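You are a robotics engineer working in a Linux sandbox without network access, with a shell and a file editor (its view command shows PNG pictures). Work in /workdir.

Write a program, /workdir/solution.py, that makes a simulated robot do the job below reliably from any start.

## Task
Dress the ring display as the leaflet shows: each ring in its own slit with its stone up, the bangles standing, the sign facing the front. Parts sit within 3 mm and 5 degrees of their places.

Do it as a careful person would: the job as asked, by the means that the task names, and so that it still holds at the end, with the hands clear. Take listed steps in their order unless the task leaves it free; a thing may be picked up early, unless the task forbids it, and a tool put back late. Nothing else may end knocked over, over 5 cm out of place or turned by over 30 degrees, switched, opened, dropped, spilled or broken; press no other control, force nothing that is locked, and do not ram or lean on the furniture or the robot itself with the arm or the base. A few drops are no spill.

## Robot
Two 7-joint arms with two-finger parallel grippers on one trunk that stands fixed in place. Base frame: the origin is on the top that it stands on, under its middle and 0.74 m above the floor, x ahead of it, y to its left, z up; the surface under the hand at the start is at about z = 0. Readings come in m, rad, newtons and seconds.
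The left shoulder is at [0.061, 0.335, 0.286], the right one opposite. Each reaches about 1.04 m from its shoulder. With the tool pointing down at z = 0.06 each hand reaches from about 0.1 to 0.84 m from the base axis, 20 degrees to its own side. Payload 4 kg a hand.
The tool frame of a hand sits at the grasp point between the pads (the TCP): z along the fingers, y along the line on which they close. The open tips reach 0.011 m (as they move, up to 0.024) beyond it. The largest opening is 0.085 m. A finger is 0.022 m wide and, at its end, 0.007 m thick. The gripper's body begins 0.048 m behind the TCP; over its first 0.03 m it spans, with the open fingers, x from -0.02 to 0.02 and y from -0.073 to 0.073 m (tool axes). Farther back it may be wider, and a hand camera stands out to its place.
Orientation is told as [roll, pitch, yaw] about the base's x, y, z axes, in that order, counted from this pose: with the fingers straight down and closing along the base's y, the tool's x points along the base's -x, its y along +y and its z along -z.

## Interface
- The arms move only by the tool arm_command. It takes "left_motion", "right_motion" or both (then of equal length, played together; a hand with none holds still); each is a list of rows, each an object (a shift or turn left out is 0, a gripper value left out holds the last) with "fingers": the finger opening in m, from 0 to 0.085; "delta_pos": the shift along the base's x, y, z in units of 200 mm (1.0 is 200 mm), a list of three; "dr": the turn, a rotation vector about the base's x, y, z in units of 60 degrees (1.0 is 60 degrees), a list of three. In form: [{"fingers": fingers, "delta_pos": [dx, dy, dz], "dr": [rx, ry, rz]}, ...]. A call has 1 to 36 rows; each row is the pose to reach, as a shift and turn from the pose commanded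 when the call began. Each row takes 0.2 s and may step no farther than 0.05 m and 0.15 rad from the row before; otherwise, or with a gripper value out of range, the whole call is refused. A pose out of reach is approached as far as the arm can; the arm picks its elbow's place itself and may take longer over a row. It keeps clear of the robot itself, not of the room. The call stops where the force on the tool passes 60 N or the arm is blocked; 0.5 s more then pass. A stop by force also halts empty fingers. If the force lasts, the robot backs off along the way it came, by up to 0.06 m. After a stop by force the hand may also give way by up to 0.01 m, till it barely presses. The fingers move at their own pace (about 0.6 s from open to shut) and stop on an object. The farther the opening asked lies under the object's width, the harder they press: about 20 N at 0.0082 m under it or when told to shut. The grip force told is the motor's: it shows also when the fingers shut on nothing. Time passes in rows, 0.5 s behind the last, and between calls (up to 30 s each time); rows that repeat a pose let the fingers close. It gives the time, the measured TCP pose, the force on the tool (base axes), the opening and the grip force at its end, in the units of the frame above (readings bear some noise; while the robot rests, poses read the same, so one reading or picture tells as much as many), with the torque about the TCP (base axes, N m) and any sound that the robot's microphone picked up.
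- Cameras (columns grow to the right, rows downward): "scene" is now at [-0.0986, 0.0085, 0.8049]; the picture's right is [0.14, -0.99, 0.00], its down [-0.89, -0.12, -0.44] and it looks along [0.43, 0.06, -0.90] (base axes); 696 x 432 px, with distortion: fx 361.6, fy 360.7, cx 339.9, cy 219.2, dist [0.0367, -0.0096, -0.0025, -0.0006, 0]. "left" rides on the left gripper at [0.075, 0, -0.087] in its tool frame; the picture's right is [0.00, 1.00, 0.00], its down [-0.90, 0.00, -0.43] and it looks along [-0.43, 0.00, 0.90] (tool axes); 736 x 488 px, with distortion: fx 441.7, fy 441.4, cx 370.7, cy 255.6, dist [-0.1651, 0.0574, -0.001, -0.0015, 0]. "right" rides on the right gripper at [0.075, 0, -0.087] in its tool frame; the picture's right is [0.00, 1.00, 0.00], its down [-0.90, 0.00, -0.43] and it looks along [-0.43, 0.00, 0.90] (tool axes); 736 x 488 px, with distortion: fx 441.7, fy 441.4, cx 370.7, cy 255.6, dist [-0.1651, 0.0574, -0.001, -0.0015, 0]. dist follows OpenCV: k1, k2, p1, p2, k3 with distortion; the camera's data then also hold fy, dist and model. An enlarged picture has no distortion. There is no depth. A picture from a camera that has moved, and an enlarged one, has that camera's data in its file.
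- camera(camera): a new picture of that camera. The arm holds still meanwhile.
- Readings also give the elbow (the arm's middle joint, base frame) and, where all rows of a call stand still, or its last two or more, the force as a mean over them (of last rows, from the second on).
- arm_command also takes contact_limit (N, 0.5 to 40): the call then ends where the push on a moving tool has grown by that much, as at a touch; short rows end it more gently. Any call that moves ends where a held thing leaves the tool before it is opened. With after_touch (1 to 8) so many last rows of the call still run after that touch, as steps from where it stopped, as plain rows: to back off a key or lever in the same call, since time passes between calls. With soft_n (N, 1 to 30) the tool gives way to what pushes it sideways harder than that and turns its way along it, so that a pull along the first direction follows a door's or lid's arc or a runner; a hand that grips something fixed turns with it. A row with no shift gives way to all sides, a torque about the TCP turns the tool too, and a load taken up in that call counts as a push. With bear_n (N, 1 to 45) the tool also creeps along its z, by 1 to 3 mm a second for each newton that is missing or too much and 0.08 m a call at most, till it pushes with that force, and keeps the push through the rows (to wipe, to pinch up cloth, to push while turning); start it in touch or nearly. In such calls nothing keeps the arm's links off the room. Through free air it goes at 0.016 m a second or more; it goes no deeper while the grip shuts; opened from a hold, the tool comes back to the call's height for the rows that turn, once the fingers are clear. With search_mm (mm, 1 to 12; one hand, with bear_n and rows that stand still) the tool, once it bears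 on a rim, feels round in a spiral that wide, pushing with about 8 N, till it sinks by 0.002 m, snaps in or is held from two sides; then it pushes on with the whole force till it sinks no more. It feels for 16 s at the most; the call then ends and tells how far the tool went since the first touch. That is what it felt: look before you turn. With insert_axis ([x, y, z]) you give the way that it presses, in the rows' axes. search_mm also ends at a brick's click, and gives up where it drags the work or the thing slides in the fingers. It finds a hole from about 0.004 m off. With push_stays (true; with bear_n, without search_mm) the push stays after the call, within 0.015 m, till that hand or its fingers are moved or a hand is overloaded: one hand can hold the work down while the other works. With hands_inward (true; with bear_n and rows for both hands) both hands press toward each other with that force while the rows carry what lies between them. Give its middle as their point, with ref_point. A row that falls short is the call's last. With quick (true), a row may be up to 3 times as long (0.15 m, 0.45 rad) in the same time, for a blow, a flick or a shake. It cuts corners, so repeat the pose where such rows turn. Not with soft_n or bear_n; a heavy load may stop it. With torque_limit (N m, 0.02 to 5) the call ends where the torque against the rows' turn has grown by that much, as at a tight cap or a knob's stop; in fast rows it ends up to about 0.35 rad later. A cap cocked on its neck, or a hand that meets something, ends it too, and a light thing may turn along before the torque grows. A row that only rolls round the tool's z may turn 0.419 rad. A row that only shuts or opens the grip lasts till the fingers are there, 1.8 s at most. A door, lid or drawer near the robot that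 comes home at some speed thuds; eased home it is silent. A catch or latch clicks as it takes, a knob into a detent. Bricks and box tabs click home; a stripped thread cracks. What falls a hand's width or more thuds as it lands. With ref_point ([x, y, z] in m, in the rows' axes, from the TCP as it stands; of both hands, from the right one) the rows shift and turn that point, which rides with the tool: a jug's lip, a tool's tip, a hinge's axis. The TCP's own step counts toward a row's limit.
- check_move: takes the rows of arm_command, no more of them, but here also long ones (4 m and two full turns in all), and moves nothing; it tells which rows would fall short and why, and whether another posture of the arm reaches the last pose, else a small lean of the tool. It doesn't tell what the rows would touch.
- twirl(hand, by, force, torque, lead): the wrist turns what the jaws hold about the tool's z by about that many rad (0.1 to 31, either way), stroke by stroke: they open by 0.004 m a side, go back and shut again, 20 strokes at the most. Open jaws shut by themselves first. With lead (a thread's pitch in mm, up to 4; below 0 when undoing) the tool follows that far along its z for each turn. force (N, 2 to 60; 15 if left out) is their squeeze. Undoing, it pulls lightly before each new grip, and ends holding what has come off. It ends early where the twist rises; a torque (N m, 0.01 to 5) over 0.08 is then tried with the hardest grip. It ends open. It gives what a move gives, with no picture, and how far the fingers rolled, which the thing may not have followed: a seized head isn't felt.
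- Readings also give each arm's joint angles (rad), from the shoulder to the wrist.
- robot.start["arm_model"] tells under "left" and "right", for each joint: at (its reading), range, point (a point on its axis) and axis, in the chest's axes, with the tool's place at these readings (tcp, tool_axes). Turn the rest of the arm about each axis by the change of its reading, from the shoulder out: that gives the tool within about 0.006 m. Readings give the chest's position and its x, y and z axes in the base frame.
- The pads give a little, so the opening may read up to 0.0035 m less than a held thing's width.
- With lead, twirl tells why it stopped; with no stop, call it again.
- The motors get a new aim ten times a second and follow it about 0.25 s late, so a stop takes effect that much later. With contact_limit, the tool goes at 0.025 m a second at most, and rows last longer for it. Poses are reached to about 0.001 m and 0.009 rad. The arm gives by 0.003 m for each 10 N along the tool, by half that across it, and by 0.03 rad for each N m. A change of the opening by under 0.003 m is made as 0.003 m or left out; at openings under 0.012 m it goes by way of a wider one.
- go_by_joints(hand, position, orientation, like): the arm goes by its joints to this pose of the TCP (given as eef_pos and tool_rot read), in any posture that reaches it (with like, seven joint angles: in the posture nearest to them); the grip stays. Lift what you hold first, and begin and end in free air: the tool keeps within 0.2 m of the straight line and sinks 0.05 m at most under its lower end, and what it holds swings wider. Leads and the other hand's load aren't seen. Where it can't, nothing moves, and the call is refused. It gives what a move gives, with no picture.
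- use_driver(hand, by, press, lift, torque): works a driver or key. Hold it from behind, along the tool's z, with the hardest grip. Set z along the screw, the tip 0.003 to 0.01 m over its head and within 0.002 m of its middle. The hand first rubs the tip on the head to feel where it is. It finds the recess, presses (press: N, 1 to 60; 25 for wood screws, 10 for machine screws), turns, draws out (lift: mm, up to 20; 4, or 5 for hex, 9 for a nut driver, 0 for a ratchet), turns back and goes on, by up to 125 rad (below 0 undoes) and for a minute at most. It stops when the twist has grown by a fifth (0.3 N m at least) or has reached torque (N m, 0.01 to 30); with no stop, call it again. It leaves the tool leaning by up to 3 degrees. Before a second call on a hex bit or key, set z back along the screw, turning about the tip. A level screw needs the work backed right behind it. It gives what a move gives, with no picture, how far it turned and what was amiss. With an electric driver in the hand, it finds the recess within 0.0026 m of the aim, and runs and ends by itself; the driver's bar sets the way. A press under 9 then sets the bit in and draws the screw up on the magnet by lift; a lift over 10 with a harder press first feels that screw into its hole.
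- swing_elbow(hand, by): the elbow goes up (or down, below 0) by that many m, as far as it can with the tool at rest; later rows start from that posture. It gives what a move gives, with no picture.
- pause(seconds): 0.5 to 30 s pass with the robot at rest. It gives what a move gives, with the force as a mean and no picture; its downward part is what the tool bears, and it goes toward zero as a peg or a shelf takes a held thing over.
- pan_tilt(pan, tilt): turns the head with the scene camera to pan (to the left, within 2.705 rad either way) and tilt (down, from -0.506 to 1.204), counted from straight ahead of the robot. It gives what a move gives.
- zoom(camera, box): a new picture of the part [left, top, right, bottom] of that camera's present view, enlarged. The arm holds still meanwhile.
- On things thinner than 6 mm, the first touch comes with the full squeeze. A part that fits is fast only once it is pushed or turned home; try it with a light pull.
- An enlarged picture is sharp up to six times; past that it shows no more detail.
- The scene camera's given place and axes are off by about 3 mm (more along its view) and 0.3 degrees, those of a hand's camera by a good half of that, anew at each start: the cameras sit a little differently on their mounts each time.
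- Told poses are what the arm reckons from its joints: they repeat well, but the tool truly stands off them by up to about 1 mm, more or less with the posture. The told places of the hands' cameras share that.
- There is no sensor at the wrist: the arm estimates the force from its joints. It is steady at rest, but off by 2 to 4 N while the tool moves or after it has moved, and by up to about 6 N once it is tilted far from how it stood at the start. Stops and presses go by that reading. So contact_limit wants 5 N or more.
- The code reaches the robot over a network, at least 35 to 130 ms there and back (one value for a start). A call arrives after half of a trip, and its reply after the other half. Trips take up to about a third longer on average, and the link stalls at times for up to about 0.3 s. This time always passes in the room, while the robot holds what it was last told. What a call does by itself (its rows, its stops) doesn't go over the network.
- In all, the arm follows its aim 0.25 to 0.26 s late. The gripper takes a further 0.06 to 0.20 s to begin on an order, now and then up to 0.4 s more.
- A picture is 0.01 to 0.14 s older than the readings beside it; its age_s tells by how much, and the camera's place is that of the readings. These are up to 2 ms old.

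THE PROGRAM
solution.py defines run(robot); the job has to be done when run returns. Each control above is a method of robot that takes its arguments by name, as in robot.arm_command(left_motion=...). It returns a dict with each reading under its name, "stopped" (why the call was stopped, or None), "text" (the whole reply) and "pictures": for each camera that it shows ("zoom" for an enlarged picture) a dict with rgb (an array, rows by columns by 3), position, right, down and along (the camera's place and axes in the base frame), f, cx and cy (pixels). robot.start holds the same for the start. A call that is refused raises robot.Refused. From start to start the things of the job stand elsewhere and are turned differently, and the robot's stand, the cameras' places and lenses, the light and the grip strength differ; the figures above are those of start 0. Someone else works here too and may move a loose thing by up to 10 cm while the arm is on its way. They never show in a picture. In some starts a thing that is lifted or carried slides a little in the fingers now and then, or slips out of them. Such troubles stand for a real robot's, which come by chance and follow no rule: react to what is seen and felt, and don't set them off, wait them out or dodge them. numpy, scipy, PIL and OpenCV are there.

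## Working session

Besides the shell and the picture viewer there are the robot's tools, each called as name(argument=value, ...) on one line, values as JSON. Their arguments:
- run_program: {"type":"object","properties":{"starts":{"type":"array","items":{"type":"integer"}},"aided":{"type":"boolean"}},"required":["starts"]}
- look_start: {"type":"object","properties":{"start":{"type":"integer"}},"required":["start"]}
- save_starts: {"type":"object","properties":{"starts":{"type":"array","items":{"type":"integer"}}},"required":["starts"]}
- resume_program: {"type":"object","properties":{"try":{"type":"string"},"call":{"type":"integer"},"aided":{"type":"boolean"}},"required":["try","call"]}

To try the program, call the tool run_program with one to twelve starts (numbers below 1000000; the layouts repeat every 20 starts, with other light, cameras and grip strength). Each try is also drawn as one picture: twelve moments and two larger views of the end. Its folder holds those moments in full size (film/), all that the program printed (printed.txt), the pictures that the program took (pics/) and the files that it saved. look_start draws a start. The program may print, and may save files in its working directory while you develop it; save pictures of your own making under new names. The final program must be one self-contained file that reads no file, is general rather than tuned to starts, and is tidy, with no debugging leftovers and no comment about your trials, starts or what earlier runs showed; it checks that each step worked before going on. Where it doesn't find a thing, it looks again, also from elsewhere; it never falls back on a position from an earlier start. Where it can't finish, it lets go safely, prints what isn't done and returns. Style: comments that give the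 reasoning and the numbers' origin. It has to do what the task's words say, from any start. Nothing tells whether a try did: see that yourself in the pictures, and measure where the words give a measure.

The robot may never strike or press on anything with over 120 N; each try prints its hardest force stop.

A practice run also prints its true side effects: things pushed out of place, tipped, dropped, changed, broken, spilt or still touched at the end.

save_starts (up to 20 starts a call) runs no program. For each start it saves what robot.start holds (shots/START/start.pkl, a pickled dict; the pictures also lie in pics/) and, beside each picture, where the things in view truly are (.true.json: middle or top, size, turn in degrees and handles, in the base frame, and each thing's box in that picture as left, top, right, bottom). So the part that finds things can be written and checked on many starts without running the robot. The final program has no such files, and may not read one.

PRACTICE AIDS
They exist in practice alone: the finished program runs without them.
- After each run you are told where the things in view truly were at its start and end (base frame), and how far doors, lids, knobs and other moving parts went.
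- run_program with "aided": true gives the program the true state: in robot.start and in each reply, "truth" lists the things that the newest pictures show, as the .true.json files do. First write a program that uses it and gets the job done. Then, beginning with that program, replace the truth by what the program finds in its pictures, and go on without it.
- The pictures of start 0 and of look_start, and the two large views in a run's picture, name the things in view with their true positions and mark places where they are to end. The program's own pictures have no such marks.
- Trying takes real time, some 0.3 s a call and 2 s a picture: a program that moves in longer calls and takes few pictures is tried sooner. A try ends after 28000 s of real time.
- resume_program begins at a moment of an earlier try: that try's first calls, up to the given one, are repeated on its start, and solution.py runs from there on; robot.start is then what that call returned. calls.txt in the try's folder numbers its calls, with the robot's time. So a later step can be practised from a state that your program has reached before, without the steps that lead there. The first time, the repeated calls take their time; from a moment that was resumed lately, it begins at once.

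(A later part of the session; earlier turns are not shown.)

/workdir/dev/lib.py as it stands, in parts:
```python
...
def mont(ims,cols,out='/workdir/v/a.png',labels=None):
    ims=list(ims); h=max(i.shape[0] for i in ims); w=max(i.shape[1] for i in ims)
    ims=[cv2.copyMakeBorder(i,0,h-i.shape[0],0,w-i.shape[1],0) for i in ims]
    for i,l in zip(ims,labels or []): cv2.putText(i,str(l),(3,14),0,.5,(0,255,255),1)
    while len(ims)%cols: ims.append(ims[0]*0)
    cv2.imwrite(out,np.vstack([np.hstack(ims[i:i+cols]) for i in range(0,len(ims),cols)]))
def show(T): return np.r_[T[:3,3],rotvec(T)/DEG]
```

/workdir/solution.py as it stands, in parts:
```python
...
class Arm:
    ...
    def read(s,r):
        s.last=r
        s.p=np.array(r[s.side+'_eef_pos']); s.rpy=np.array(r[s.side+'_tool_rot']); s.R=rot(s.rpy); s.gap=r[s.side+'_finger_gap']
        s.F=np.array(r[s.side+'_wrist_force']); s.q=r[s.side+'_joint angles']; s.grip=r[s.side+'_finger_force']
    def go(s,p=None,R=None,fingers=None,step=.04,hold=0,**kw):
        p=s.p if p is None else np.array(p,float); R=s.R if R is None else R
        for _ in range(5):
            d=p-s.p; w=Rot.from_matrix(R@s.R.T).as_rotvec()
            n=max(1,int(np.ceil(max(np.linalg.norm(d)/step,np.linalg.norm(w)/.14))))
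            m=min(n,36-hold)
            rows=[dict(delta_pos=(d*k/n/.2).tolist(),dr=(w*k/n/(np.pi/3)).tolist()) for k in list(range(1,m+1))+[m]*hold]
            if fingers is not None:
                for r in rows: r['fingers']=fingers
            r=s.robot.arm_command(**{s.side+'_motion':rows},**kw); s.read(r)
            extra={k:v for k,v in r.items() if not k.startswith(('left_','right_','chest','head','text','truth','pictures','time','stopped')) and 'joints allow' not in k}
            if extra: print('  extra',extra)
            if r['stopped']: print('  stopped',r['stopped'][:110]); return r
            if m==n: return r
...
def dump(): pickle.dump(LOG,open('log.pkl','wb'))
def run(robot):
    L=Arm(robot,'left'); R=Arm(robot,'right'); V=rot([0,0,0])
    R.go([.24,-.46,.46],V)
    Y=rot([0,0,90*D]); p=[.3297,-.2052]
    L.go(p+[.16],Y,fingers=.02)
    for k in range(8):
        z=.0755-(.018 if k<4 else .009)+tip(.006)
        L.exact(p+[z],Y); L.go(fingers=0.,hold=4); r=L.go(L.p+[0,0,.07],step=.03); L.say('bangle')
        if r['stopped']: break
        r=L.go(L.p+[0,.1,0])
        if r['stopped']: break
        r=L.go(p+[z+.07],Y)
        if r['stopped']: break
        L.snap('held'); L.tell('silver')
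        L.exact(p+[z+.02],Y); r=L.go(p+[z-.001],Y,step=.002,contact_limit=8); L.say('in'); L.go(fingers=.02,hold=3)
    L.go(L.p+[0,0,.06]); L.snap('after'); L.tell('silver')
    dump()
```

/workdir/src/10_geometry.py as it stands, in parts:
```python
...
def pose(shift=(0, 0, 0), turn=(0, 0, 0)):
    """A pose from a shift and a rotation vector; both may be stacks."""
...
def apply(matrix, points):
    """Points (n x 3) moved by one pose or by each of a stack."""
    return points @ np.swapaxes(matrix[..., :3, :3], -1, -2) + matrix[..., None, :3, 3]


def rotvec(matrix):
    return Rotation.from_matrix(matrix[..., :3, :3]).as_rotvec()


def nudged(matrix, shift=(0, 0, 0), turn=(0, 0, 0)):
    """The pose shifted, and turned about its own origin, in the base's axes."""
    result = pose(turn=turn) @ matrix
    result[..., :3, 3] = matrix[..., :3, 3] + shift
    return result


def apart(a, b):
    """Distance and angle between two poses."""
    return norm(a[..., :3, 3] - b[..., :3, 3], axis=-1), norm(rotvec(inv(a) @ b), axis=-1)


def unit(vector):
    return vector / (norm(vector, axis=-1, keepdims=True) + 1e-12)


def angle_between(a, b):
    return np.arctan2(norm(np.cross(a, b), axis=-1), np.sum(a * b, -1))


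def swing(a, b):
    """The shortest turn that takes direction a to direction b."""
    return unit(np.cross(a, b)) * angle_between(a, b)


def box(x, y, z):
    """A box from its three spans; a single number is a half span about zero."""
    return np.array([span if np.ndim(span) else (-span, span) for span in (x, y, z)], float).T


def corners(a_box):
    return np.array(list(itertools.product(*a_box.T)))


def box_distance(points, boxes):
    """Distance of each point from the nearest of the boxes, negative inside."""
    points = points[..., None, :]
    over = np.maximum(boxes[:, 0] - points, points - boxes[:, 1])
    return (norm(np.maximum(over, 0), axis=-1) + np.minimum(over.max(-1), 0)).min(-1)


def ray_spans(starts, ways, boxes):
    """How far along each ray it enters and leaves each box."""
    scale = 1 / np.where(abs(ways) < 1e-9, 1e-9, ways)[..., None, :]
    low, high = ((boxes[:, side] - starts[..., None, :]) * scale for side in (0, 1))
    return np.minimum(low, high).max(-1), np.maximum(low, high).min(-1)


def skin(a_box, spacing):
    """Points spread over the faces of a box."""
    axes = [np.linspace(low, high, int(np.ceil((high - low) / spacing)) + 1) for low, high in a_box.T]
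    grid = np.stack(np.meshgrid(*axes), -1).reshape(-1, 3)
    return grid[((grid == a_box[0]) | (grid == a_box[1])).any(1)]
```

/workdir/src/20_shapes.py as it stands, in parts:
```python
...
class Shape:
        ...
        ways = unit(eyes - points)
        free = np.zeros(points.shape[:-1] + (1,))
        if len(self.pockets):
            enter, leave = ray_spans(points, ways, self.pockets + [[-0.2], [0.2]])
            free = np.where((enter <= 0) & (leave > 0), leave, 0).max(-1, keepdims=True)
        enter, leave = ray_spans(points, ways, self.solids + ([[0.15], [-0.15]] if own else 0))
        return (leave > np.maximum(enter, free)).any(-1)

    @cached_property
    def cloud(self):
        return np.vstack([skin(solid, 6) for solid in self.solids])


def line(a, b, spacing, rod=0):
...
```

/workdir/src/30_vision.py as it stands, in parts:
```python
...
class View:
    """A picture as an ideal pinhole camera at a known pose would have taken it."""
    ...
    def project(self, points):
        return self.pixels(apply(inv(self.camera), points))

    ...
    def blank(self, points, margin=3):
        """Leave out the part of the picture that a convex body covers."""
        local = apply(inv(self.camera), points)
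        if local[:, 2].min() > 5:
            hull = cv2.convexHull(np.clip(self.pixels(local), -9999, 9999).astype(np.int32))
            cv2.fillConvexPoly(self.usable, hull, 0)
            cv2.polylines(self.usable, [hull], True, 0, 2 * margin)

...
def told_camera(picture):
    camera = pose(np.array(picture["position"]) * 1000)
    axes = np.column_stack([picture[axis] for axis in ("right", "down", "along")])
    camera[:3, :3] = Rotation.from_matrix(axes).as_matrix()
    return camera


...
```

View /workdir/v/a.png

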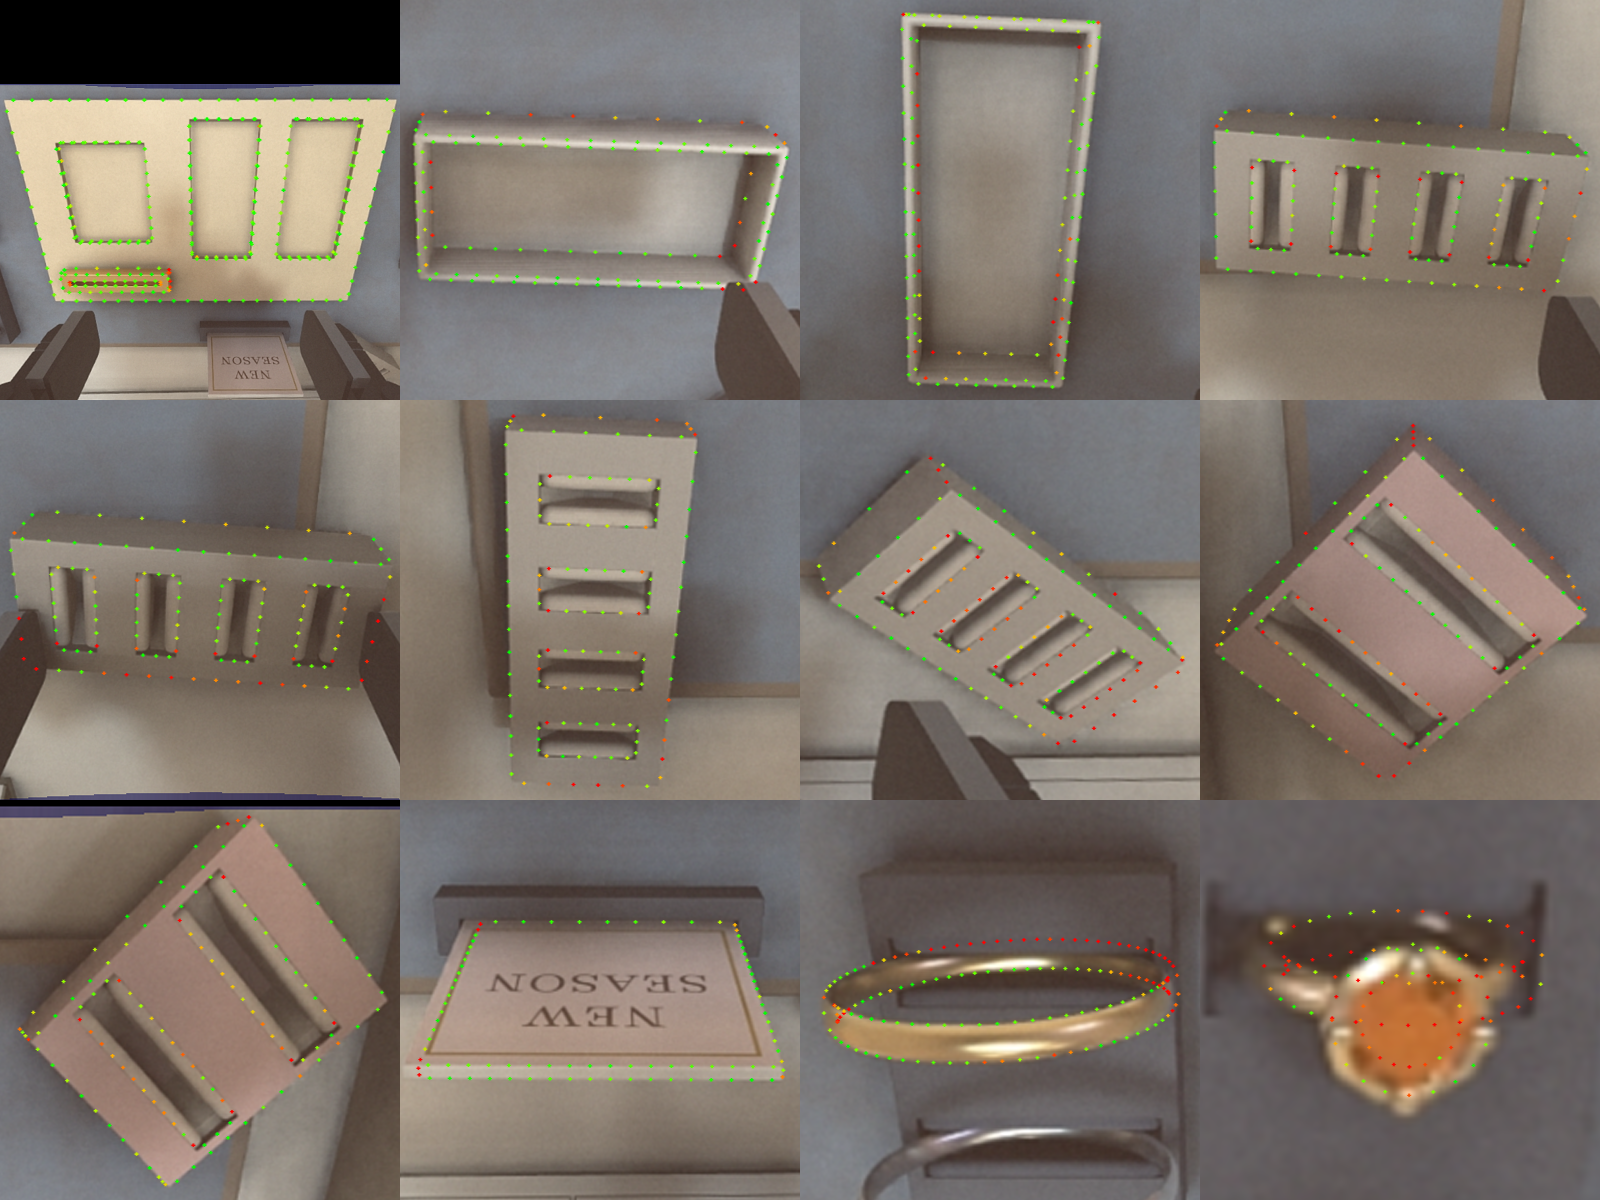

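```bash
cd /workdir; cat > src/40_gripper.py <<'E'
# ---------------------------------------------------------------- gripper

OPEN = 85
SHOULDERS = {"left": np.array([60., 330, 286]), "right": np.array([60., -330, 286])}
DOWN = pose(turn=np.pi * Y)     # fingers down, closing along y, the camera toward the robot
WRIST = np.array([0, 0, -309.5])

# Tool frame: the body, its flange, the cable plug, the two cameras and the wrist.
HAND_BOXES = np.array([box(20, 42, (-95, -48)), box(36, 36, (-355, -95)), box((-60, -35), 16, (-125, -80)),
                       box((55, 98), 19, (-117, -78)), box((35, 78), 47, (-165, -130))])


def tip(gap):
    """How far the fingertips reach beyond the TCP: they swing on links 57.5 long."""
    return np.sqrt(57.5 ** 2 - (gap / 2 - 5.7) ** 2) - 33


def mirrored(boxes):
    return np.array(list(boxes) + [np.sort(a_box * (1, -1, 1), axis=0) for a_box in boxes])


def finger_boxes(gap):
    """Both fingers: the pad, its backing, and the links, which widen toward the body."""
    y, z = gap / 2, tip(gap)
    return mirrored([box(11, (y, y + 7.4), (z - 38, z)),
                     box(8, (y + 7, y + 13.5), (z - 42, z - 6)),
                     box(14, (y, y + 22), (z - 50, z - 34)),
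                     box(15, (y, y + 33), (z - 62, z - 42)),
                     box(20, (12, 62 + gap / 7), (-85, z - 58))])


E
cat > dev/t2.py <<'E'
from lib import *
L=pickle.load(open('/workdir/runs/004_start0/log.pkl','rb')); cam=np.load('/workdir/dev/cam4.npy')
C=pose(cam[:3]*1000,cam[3:]); ims=[]
for i in (9,11,13,15):
    p=L[i]; v=View.of(p,told_camera(p)@C); T=pose(p['tcp']*1000); T[:3,:3]=p['R']; g=p['gap']*1000
    im=np.clip(v.rgb[...,::-1]*1.6,0,255).astype(np.uint8).copy()
    for k,b in enumerate(finger_boxes(g)):
        u=v.project(apply(T,corners(b))); cv2.polylines(im,[cv2.convexHull(u.astype(np.int32))],True,[(0,255,0),(0,0,255),(255,0,0),(0,200,200),(255,0,255)][k%5])
    ims.append(im[250:]); print(g, show(inv(T)@told_camera(p)))
mont(ims,2)
E
cd dev; python t2.py
```

```text
85.3 [ 76.33   0.25 -87.45 -19.95 -19.85  88.34]
45.199999999999996 [ 76.33   0.35 -87.55 -19.95 -19.85  88.34]
20.400000000000002 [ 76.33   0.35 -87.45 -19.95 -19.85  88.34]
0.0 [ 76.43   0.35 -87.45 -19.95 -19.85  88.34]
```

View /workdir/v/a.png

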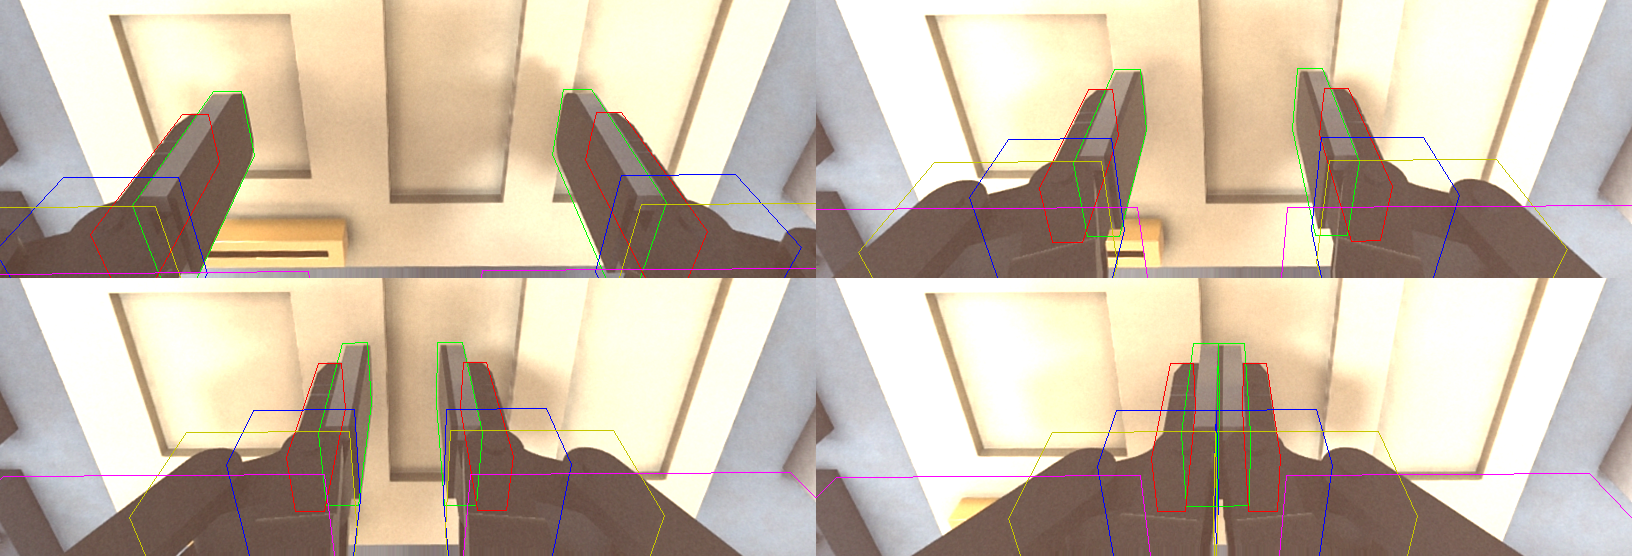

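```bash
cd /workdir; python - <<'E'
import re
g=open('src/10_geometry.py').read()
a=g.index('def box_distance'); b=g.index('def ray_spans')
g=g[:a]+g[b:]
g=g[:g.index('def skin')]+'''def placed_boxes(poses, boxes):
    """Boxes that ride on poses, as rows: middle, three axes, half sizes."""
    middles = apply(poses, boxes.mean(1))
    axes = np.swapaxes(poses[..., None, :3, :3], -1, -2)
    rows = np.zeros(middles.shape[:-1] + (5, 3))
    rows[..., 0, :], rows[..., 1:4, :], rows[..., 4, :] = middles, axes, (boxes[:, 1] - boxes[:, 0]) / 2
    return rows


def separation(a, b):
    """The gap between pairs of placed boxes along their best separating axis."""
    crossed = np.cross(a[:, 1:4, None], b[:, None, 1:4]).reshape(-1, 9, 3)
    axes = unit(np.concatenate([a[:, 1:4], b[:, 1:4], crossed], 1))
    gaps = abs(axes @ (a[:, 0] - b[:, 0])[..., None])
    for rows in (a, b):
        gaps = gaps - abs(axes @ np.swapaxes(rows[:, 1:4], 1, 2)) @ rows[:, 4, :, None]
    return np.where(norm(axes, axis=2) > 0.5, gaps[..., 0], -np.inf).max(1)


def clearance(moving, fixed, ample=30):
    """The least gap, up to `ample`, between each set of moving boxes and the fixed ones."""
    def extent(rows):
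        return np.einsum("...ij,...i->...j", abs(rows[..., 1:4, :]), rows[..., 4, :])

    rough = abs(moving[:, :, None, 0] - fixed[:, 0]) - extent(moving)[:, :, None] - extent(fixed)
    which, one, other = np.nonzero(rough.max(-1) < ample)
    least = np.full(len(moving), float(ample))
    np.minimum.at(least, which, separation(moving[which, one], fixed[other]))
    return least


def between(a, b, step=45, turn=0.13):
    """Poses on the straight way from a to b, without a, in steps no longer than given."""
    distance, angle = apart(a, b)
    count = int(max(distance / step, angle / turn)) + 1
    share = np.arange(1, count + 1)[:, None] / count
    return nudged(a, share * (b - a)[:3, 3], share * rotvec(b @ inv(a)))


'''
open('src/10_geometry.py','w').write(g)
s=open('src/20_shapes.py').read()
s=s.replace('''
    @cached_property
    def cloud(self):
        return np.vstack([skin(solid, 6) for solid in self.solids])
''','')
open('src/20_shapes.py','w').write(s)
s=open('src/40_gripper.py').read()
s=s.replace("box(20, (12, 62 + gap / 7), (-85, z - 58))])","box(17, (y, y + 45 - gap / 6), (z - 75, z - 54)),\n                     box(20, (12, 66 + gap / 12), (-85, -48 - gap / 20))])")
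s=s.replace('''SHOULDERS = {"left": np.array([60., 330, 286]), "right": np.array([60., -330, 286])}\n''','').replace("WRIST = np.array([0, 0, -309.5])\n","")
s+='''def hand_boxes(gap):
    return np.vstack([finger_boxes(gap), HAND_BOXES])


'''
open('src/40_gripper.py','w').write(s)
E
cat > src/50_arm.py <<'E'
# ---------------------------------------------------------------- arms

# From the robot's arm model: the two long links, and the wrist's place in the tool frame.
UPPER_ARM, FOREARM, WRIST = 420.8, 314.3, np.array([0, 0, -309.5])
# The elbow's limits keep the wrist between 245 and 735 from the shoulder.
NEAREST, FARTHEST = 255, 718
WRIST_BEND = 2.04


class Arm:
    def __init__(self, robot, side):
        self.robot, self.side = robot, side
        self.shoulder = np.array([60., 330 if side == "left" else -330, 286])
        self.bias = np.zeros(3)     # brings this arm's readings into agreement with the other's
        self.mount = np.eye(4)      # the camera's true pose within its told one
        self.read(robot.start)
        self.aim = self.pose        # the commanded pose, from which rows are counted

    def read(self, reply):
        turn = Rotation.from_euler("xyz", reply[self.side + "_tool_rot"]).as_rotvec()
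        self.pose = pose(np.array(reply[self.side + "_eef_pos"]) * 1000 + self.bias, turn) @ DOWN
        self.gap = reply[self.side + "_finger_gap"] * 1000
        self.force = np.array(reply[self.side + "_wrist_force"])

    def rows(self, poses):
        return [{"delta_pos": (shift / 200).tolist(), "dr": (turn / (60 * DEG)).tolist()}
                for shift, turn in zip((poses - self.aim)[:, :3, 3], rotvec(poses @ inv(self.aim)))]

    def command(self, rows, **options):
        reply = self.robot.arm_command(**{self.side + "_motion": rows}, **options)
        self.read(reply)
        return reply["stopped"]

    def follow(self, poses, touch=None):
        """Pass through the poses. Returns None, or why the arm stopped on the way:
        "touch", "slip" (the held part left the fingers) or "blocked"."""
        options = {"contact_limit": touch} if touch else {}
        while len(poses):
            # A call's turn has to stay under half a turn.
            count = min(36, np.searchsorted(np.cumsum(apart(poses[:-1], poses[1:])[1]), 2.7) + 1)
            leg, poses = poses[:count], poses[count:]
            stopped = self.command(self.rows(leg), **options)
            if stopped and "as much as was asked" in stopped:
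                # The commanded pose stays on the line, as far along as the tool got.
                way = between(self.aim, leg[-1], 0.1)
                self.aim = way[apart(way, self.pose)[0].argmin()]
                return "touch"
            distance, angle = apart(leg[-1], self.pose)
            if stopped or distance > 2.5 or angle > 2 * DEG:
                self.aim = self.pose
                return "slip" if stopped and "left the tool" in stopped else "blocked"
            # The tool scatters about the commanded pose, so a reading corrects that only in part.
            self.aim = nudged(leg[-1], (self.pose - leg[-1])[:3, 3] / 4, rotvec(self.pose @ inv(leg[-1])) / 4)
        return None

    def go(self, goal, step=45, touch=None):
        return self.follow(between(self.aim, goal, step), touch)

    def fingers(self, gap):
        self.command([{"fingers": float(np.clip(gap, 0, OPEN)) / 1000}])

    def picture(self):
        reply = self.robot.camera(camera=self.side)
        self.read(reply)
        return reply["pictures"][self.side]

    def view(self, picture, fingers=False):
        view = View.of(picture, nudged(told_camera(picture), self.bias) @ self.mount)
        if not fingers:
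            for a_box in finger_boxes(self.gap):
                view.blank(apply(self.pose, corners(a_box)), 2)
        return view

    def look(self):
        return self.view(self.picture())

    def posture(self, tools):
        """For tool poses, with the elbow up: the room left to the reach's limits in mm, and
        the last joint's angle, which cannot pass through 0."""
        out = tools[:, :3, :3] @ WRIST + tools[:, :3, 3] - self.shoulder
        span = norm(out, axis=1, keepdims=True)
        ahead = (span ** 2 + UPPER_ARM ** 2 - FOREARM ** 2) / (2 * span)
        up = unit(Z - unit(out) * unit(out)[:, 2:])
        elbow = ahead * unit(out) + np.sqrt(np.maximum(UPPER_ARM ** 2 - ahead ** 2, 0)) * up
        hinge = np.cross(out - elbow, tools[:, :3, 2])
        bend = angle_between(out - elbow, tools[:, :3, 2])
        room = np.min([span[:, 0] - NEAREST, FARTHEST - span[:, 0], 200 * (WRIST_BEND - bend)], 0)
        twist = np.arctan2(-np.sum(hinge * tools[:, :3, 0], 1), np.sum(hinge * tools[:, :3, 1], 1))
        return room, twist % (2 * np.pi)

    def ease(self, tools):
        """How far the poses are from any limit, counting 0.01 rad of the last joint as 1 mm.
        The arm moves its elbow as it likes, which shifts that joint by up to 0.35 rad."""
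        room, twist = self.posture(tools)
        return np.minimum(room, 100 * (np.pi - abs(twist - np.pi) - 0.35))

    def pulled_into_reach(self, tools):
        """The poses, shifted level so that the wrist is neither too near nor too far."""
        out = tools[:, :3, :3] @ WRIST + tools[:, :3, 3] - self.shoulder
        radius = norm(out[:, :2], axis=1)
        limits = [np.sqrt(np.maximum(span ** 2 - out[:, 2] ** 2, 0)) for span in (NEAREST, FARTHEST)]
        wanted = np.clip(radius, np.maximum(limits[0], 215), limits[1])
        return nudged(tools, out * (1, 1, 0) * (wanted / radius - 1)[:, None])

    def glide(self, a, b):
        """Poses from a to b that turn the way round that the last joint allows."""
        leans = [swing(-Z, end[:3, 2]) for end in (a, b)]
        yaws = [rotvec(pose(turn=-lean) @ end @ DOWN)[2] for lean, end in zip(leans, (a, b))]
        short = (yaws[1] - yaws[0] + np.pi) % (2 * np.pi) - np.pi
        for yaw in (short, short - np.copysign(2 * np.pi, short)):
            angle = abs(yaw) + norm(leans[1] - leans[0])
            count = int(max(norm((b - a)[:3, 3]) / 14, angle / 0.1)) + 1
            share = np.linspace(0, 1, count + 1)[:, None]
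            poses = (pose(a[:3, 3] + share * (b - a)[:3, 3], leans[0] + share * (leans[1] - leans[0]))
                     @ pose(turn=Z * (yaws[0] + share * yaw)) @ DOWN)
            poses[1:-1] = self.pulled_into_reach(poses)[1:-1]
            if abs(np.diff(self.posture(poses)[1])).max() < np.pi:
                break
        return poses[1:]

    def route(self, goal, boxes, obstacles, hub):
        """The lowest way to the goal that keeps the boxes on the tool clear of the obstacles:
        straight, else over them, else by way of the hub, where there is room to turn."""
        ends = np.array([self.aim, goal])
        clear_ends = clearance(placed_boxes(ends, boxes), obstacles)
        lowest = ends[:, 2, 3].min()
        for lift, detour in sorted(itertools.product((0, 15, 30, 50, 75, 110, 160, 230), (0, 1)),
                                   key=lambda way: way[0] + 70 * way[1]):
            stops = nudged(ends, np.maximum(lowest + lift - ends[:, 2:3, 3], 0) * Z)
            if detour:
                stops = np.repeat(stops, 2, 0)
                stops[1:3, :2, 3] = hub[:2]
            stops = [ends[0], *self.pulled_into_reach(stops), ends[1]]
            poses = np.vstack([self.glide(a, b) for a, b in zip(stops, stops[1:])])
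            # The hand may start and end close to things, but must gain room as it leaves them.
            from_ends = norm(poses[:, None, :3, 3] - ends[:, :3, 3], axis=2)
            wanted = np.minimum((clear_ends - 1 + 0.1 * from_ends).min(1), 12)
            if (clearance(placed_boxes(poses, boxes), obstacles) >= wanted).all():
                poses = thinned(self.aim, poses)
                if self.reaches(poses):
                    return poses
        return None

    def reaches(self, poses):
        """Whether the robot itself expects to get through the poses."""
        picked = poses[np.linspace(0, len(poses) - 1, min(len(poses), 36)).round().astype(int)]
        reply = self.robot.check_move(**{self.side + "_motion": self.rows(picked)})
        return "fall short" not in reply["text"]


def thinned(start, poses):
    """As few of the poses as the limits of a row allow, with the corners kept."""
    kept, skipped = [start], []
    for one, following in zip(poses, poses[1:]):
        skipped.append(one[:3, 3])
        distance, angle = apart(kept[-1], following)
        heading = unit((following - kept[-1])[:3, 3])
        aside = norm(np.cross(np.array(skipped) - kept[-1][:3, 3], heading), axis=1).max()
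        if distance > 45 or angle > 0.13 or aside > 2:
            kept.extend(between(kept[-1], one))
            skipped = []
    return np.array(kept[1:] + list(between(kept[-1], poses[-1])))


E
cat > dev/hook.py <<'E'

# ---- development only
import pickle as _pk
class _Rec:
    def __init__(s, robot): s._r = robot; s.start = robot.start; s.Refused = robot.Refused; s.log = [('start', {}, robot.start)]
    def __getattr__(s, name):
        def call(**kw):
            try: r = getattr(s._r, name)(**kw)
            except s.Refused as e:
                s.log.append((name, kw, 'REFUSED ' + str(e))); raise
            q = dict(r)
            q['pictures'] = {k: dict(p, rgb=cv2.imencode('.png', p['rgb'])[1]) for k, p in (r.get('pictures') or {}).items()}
            s.log.append((name, kw, q)); return r
        return call
_run = run
def run(robot):
    np.set_printoptions(precision=1, suppress=True, linewidth=200)
    rec = _Rec(robot)
    try: _run(rec)
    finally: _pk.dump(rec.log, open('log.pkl', 'wb'))
E
cat > dev/collect1.py <<'E'
def run(robot):
    L,R=Arm(robot,'left'),Arm(robot,'right')
    far=placed_boxes(np.eye(4),np.array([box((400,700),450,(0,270)),box((0,700),800,(-10,110))]))
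    for arm,s in ((L,1),(R,-1)):
        goal=pose((240,s*460,460),Z*s*-np.pi/2*.0)@DOWN
        goal=pose((240,s*460,460),Z*(-s*.9))@DOWN
        tw=arm.posture(arm.aim[None])[1][0]
        best=min((pose((240,s*455,450),Z*y)@DOWN for y in (0,np.pi)),key=lambda g:abs(arm.posture(g[None])[1][0]-tw))
        w=arm.route(best,hand_boxes(85),far,np.array([250,0,0.]))
        print(arm.side,None if w is None else (len(w),arm.follow(w)),arm.posture(arm.pose[None]))
    robot.pan_tilt(pan=0.,tilt=1.2)
    p=robot.camera(camera='scene')['pictures']['scene']; v=View.of(p)
    def zoom(P):
        u=v.project(P)-(40,20); b=[*np.maximum(u.min(0),0),*np.minimum(u.max(0),(696,432))]
        robot.zoom(camera='scene',box=[int(x) for x in b])
    zoom(corners(box((400,620),320,(0,270))))
    for x in (50,290):
        for y in (-650,-360,-70,220):
            zoom(corners(box((x-10,x+250),(y-10,y+300),0)))
    T={t['name']:np.array(t['centre'])*1000 for t in robot.start['truth']}
    b=T['round gold display bangle']-(369,-205,45)
    for p,yaw,gap in (((300,20,110),0,85),((300,20,70),0,30),((233,-185,110),0,24),((233,-185,75),0,24),((210,-250,110),np.pi,24),((350,-205,130),np.pi/2,20),((383,40,140),np.pi/2,20),((383,40,140),0,20)):
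        w=L.route(pose(b+p,Z*yaw)@DOWN,hand_boxes(85),placed_boxes(pose(b),np.array([box((450,700),300,(0,270)),box((0,700),800,(-10,45)),box((325,390),(-240,80),(0,86))])),b+(250,0,0))
        if w is None: print('no route',p); continue
        r=L.follow(w); L.fingers(gap); L.picture()
        if r: print(p,r)
E
cat > dev/mk.sh <<'E'
#!/bin/bash
# mk.sh [extra]  builds solution.py with the recorder; mk.sh final builds the plain file
cd /workdir
if [ "$1" = final ]; then cat src/[0-9]*.py > solution.py; else cat src/[0-9]*.py $1 dev/hook.py > solution.py; fi
python -m py_compile solution.py && wc -l solution.py
E
chmod +x dev/mk.sh; dev/mk.sh dev/collect1.py
```

```text
688 solution.py
```

run_program(starts=[24], aided=true)

```text
start 24: the program crashed; ended at 23 s after 21 calls; force stops 0; side effects: none; picture: runs/009_start24/film.png
truly, at the start (base frame, m): empty ring frame middle [0.23, 0.09, 0.019], turned -90.0 degrees; slotted ring pad middle [0.382, 0.096, 0.018], turned -15.0 degrees; empty ring frame middle [0.182, 0.211, 0.019], turned 42.0 degrees; slotted ring pad middle [0.339, 0.245, 0.018], turned 30.0 degrees; pink cocktail ring middle [0.154, -0.301, 0.004], turned 165.0 degrees; blue cocktail ring middle [0.191, -0.35, 0.029], turned -90.0 degrees; slotted bangle block middle [0.35, -0.41, 0.022], turned -90.0 degrees; round gold display bangle middle [0.369, -0.305, 0.045], turned -90.0 degrees; round silver display bangle middle [0.331, -0.305, 0.045], turned -90.0 degrees; new season sign middle [0.385, -0.06, 0.047], turned -90.0 degrees; pink polishing cloth middle [0.341, -0.584, 0.039], its own corners [[0.388, -0.507, 0.016], [0.348, -0.57, 0.005], [0.377, -0.686, 0.063], [0.296, -0.541, 0.041]], 23% lying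 open; cloth basket middle [0.423, -0.6, 0.04], turned -90.0 degrees; purple display cloth middle [0.487, -0.648, 0.034], its own corners [[0.516, -0.558, 0.006], [0.478, -0.63, 0.005], [0.522, -0.701, 0.094], [0.504, -0.62, 0.04]], 16% lying open; ring display leaflet middle [0.557, -0.175, 0.133], turned -86.0 degrees; yellow dusting cloth middle [0.353, -0.683, 0.045], its own corners [[0.391, -0.609, 0.005], [0.348, -0.668, 0.005], [0.348, -0.722, 0.003], [0.298, -0.733, 0.05]], 18% lying open; display deck middle [0.268, -0.1, 0.023], turned -90.0 degrees
truly, at the end (base frame, m): empty ring frame middle [0.23, 0.09, 0.019], turned -90.0 degrees; slotted ring pad middle [0.382, 0.096, 0.018], turned -15.0 degrees; empty ring frame middle [0.182, 0.211, 0.019], turned 42.0 degrees; slotted ring pad middle [0.339, 0.245, 0.018], turned 30.0 degrees; white pearl cocktail ring middle [0.219, -0.35, 0.03], turned -90.0 degrees; pink cocktail ring middle [0.154, -0.301, 0.004], turned 165.0 degrees; red cocktail ring middle [0.275, -0.35, 0.029], turned -90.0 degrees; orange cocktail ring middle [0.247, -0.285, 0.029], turned -90.0 degrees; blue cocktail ring middle [0.191, -0.35, 0.029], turned -90.0 degrees; green cocktail ring middle [0.275, -0.285, 0.029], turned -90.0 degrees; purple cocktail ring middle [0.247, -0.35, 0.029], turned -90.0 degrees; black cocktail ring middle [0.219, -0.285, 0.029], turned -90.0 degrees; slotted bangle block middle [0.35, -0.41, 0.022], turned -90.0 degrees; round gold display bangle middle [0.369, -0.305, 0.045], turned -90.0 degrees; round silver display bangle middle [0.331, -0.305, 0.045], turned -90.0 degrees; new season sign middle [0.385, -0.06, 0.047], turned -90.0 degrees
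left (36, None) (array([54.1]), array([2.5]))
right (7, None) (array([54.7]), array([0.6]))
Traceback (most recent call last):
  File "solution.py", line 687, in run
    try: _run(rec)
         ~~~~^^^^^
  File "solution.py", line 667, in run
    r=L.follow(w); L.fingers(gap); L.picture()
                                   ~~~~~~~~~^^
  File "solution.py", line 542, in picture
    self.read(reply)
    ~~~~~~~~~^^^^^^^
  File "solution.py", line 498, in read
    turn = Rotation.from_euler("xyz", reply[self.side + "_tool_rot"]).as_rotvec()
                                      ~~~~~^^^^^^^^^^^^^^^^^^^^^^^^^
KeyError: 'left_tool_rot'
```

```bash
cd /workdir; python - <<'E'
s=open('src/50_arm.py').read()
s=s.replace('''        self.mount = np.eye(4)      # the camera's true pose within its told one
        self.read(robot.start)
        self.aim = self.pose        # the commanded pose, from which rows are counted
''','''        self.read(robot.start)
        self.aim = self.pose        # the commanded pose, from which rows are counted
        self.told_mount = inv(self.pose) @ told_camera(robot.start["pictures"][side])
        self.mount = self.told_mount    # the camera's pose on the tool, until it is calibrated
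''')
s=s.replace('''        reply = self.robot.camera(camera=self.side)
        self.read(reply)
        return reply["pictures"][self.side]
''','''        picture = self.robot.camera(camera=self.side)["pictures"][self.side]
        self.pose = nudged(told_camera(picture), self.bias) @ inv(self.told_mount)
        return picture
''')
s=s.replace("View.of(picture, nudged(told_camera(picture), self.bias) @ self.mount)","View.of(picture, self.pose @ self.mount)")
open('src/50_arm.py','w').write(s)
E
dev/mk.sh dev/collect1.py; cat runs/009_start24/calls.txt | cut -c1-150 | head -30
```

```text
689 solution.py
1 0.1 s check_move
2 6.8 s arm_command
3 8.4 s arm_command
4 8.4 s check_move
5 10.4 s arm_command
6 11.5 s pan_tilt
7 11.6 s camera
8 11.7 s zoom
9 11.7 s zoom
10 11.8 s zoom
11 11.8 s zoom
12 11.9 s zoom
13 12.0 s zoom
14 12.0 s zoom
15 12.1 s zoom
16 12.2 s zoom
17 12.2 s check_move
18 20.0 s arm_command
19 22.5 s arm_command
20 23.3 s arm_command
21 23.3 s camera
```

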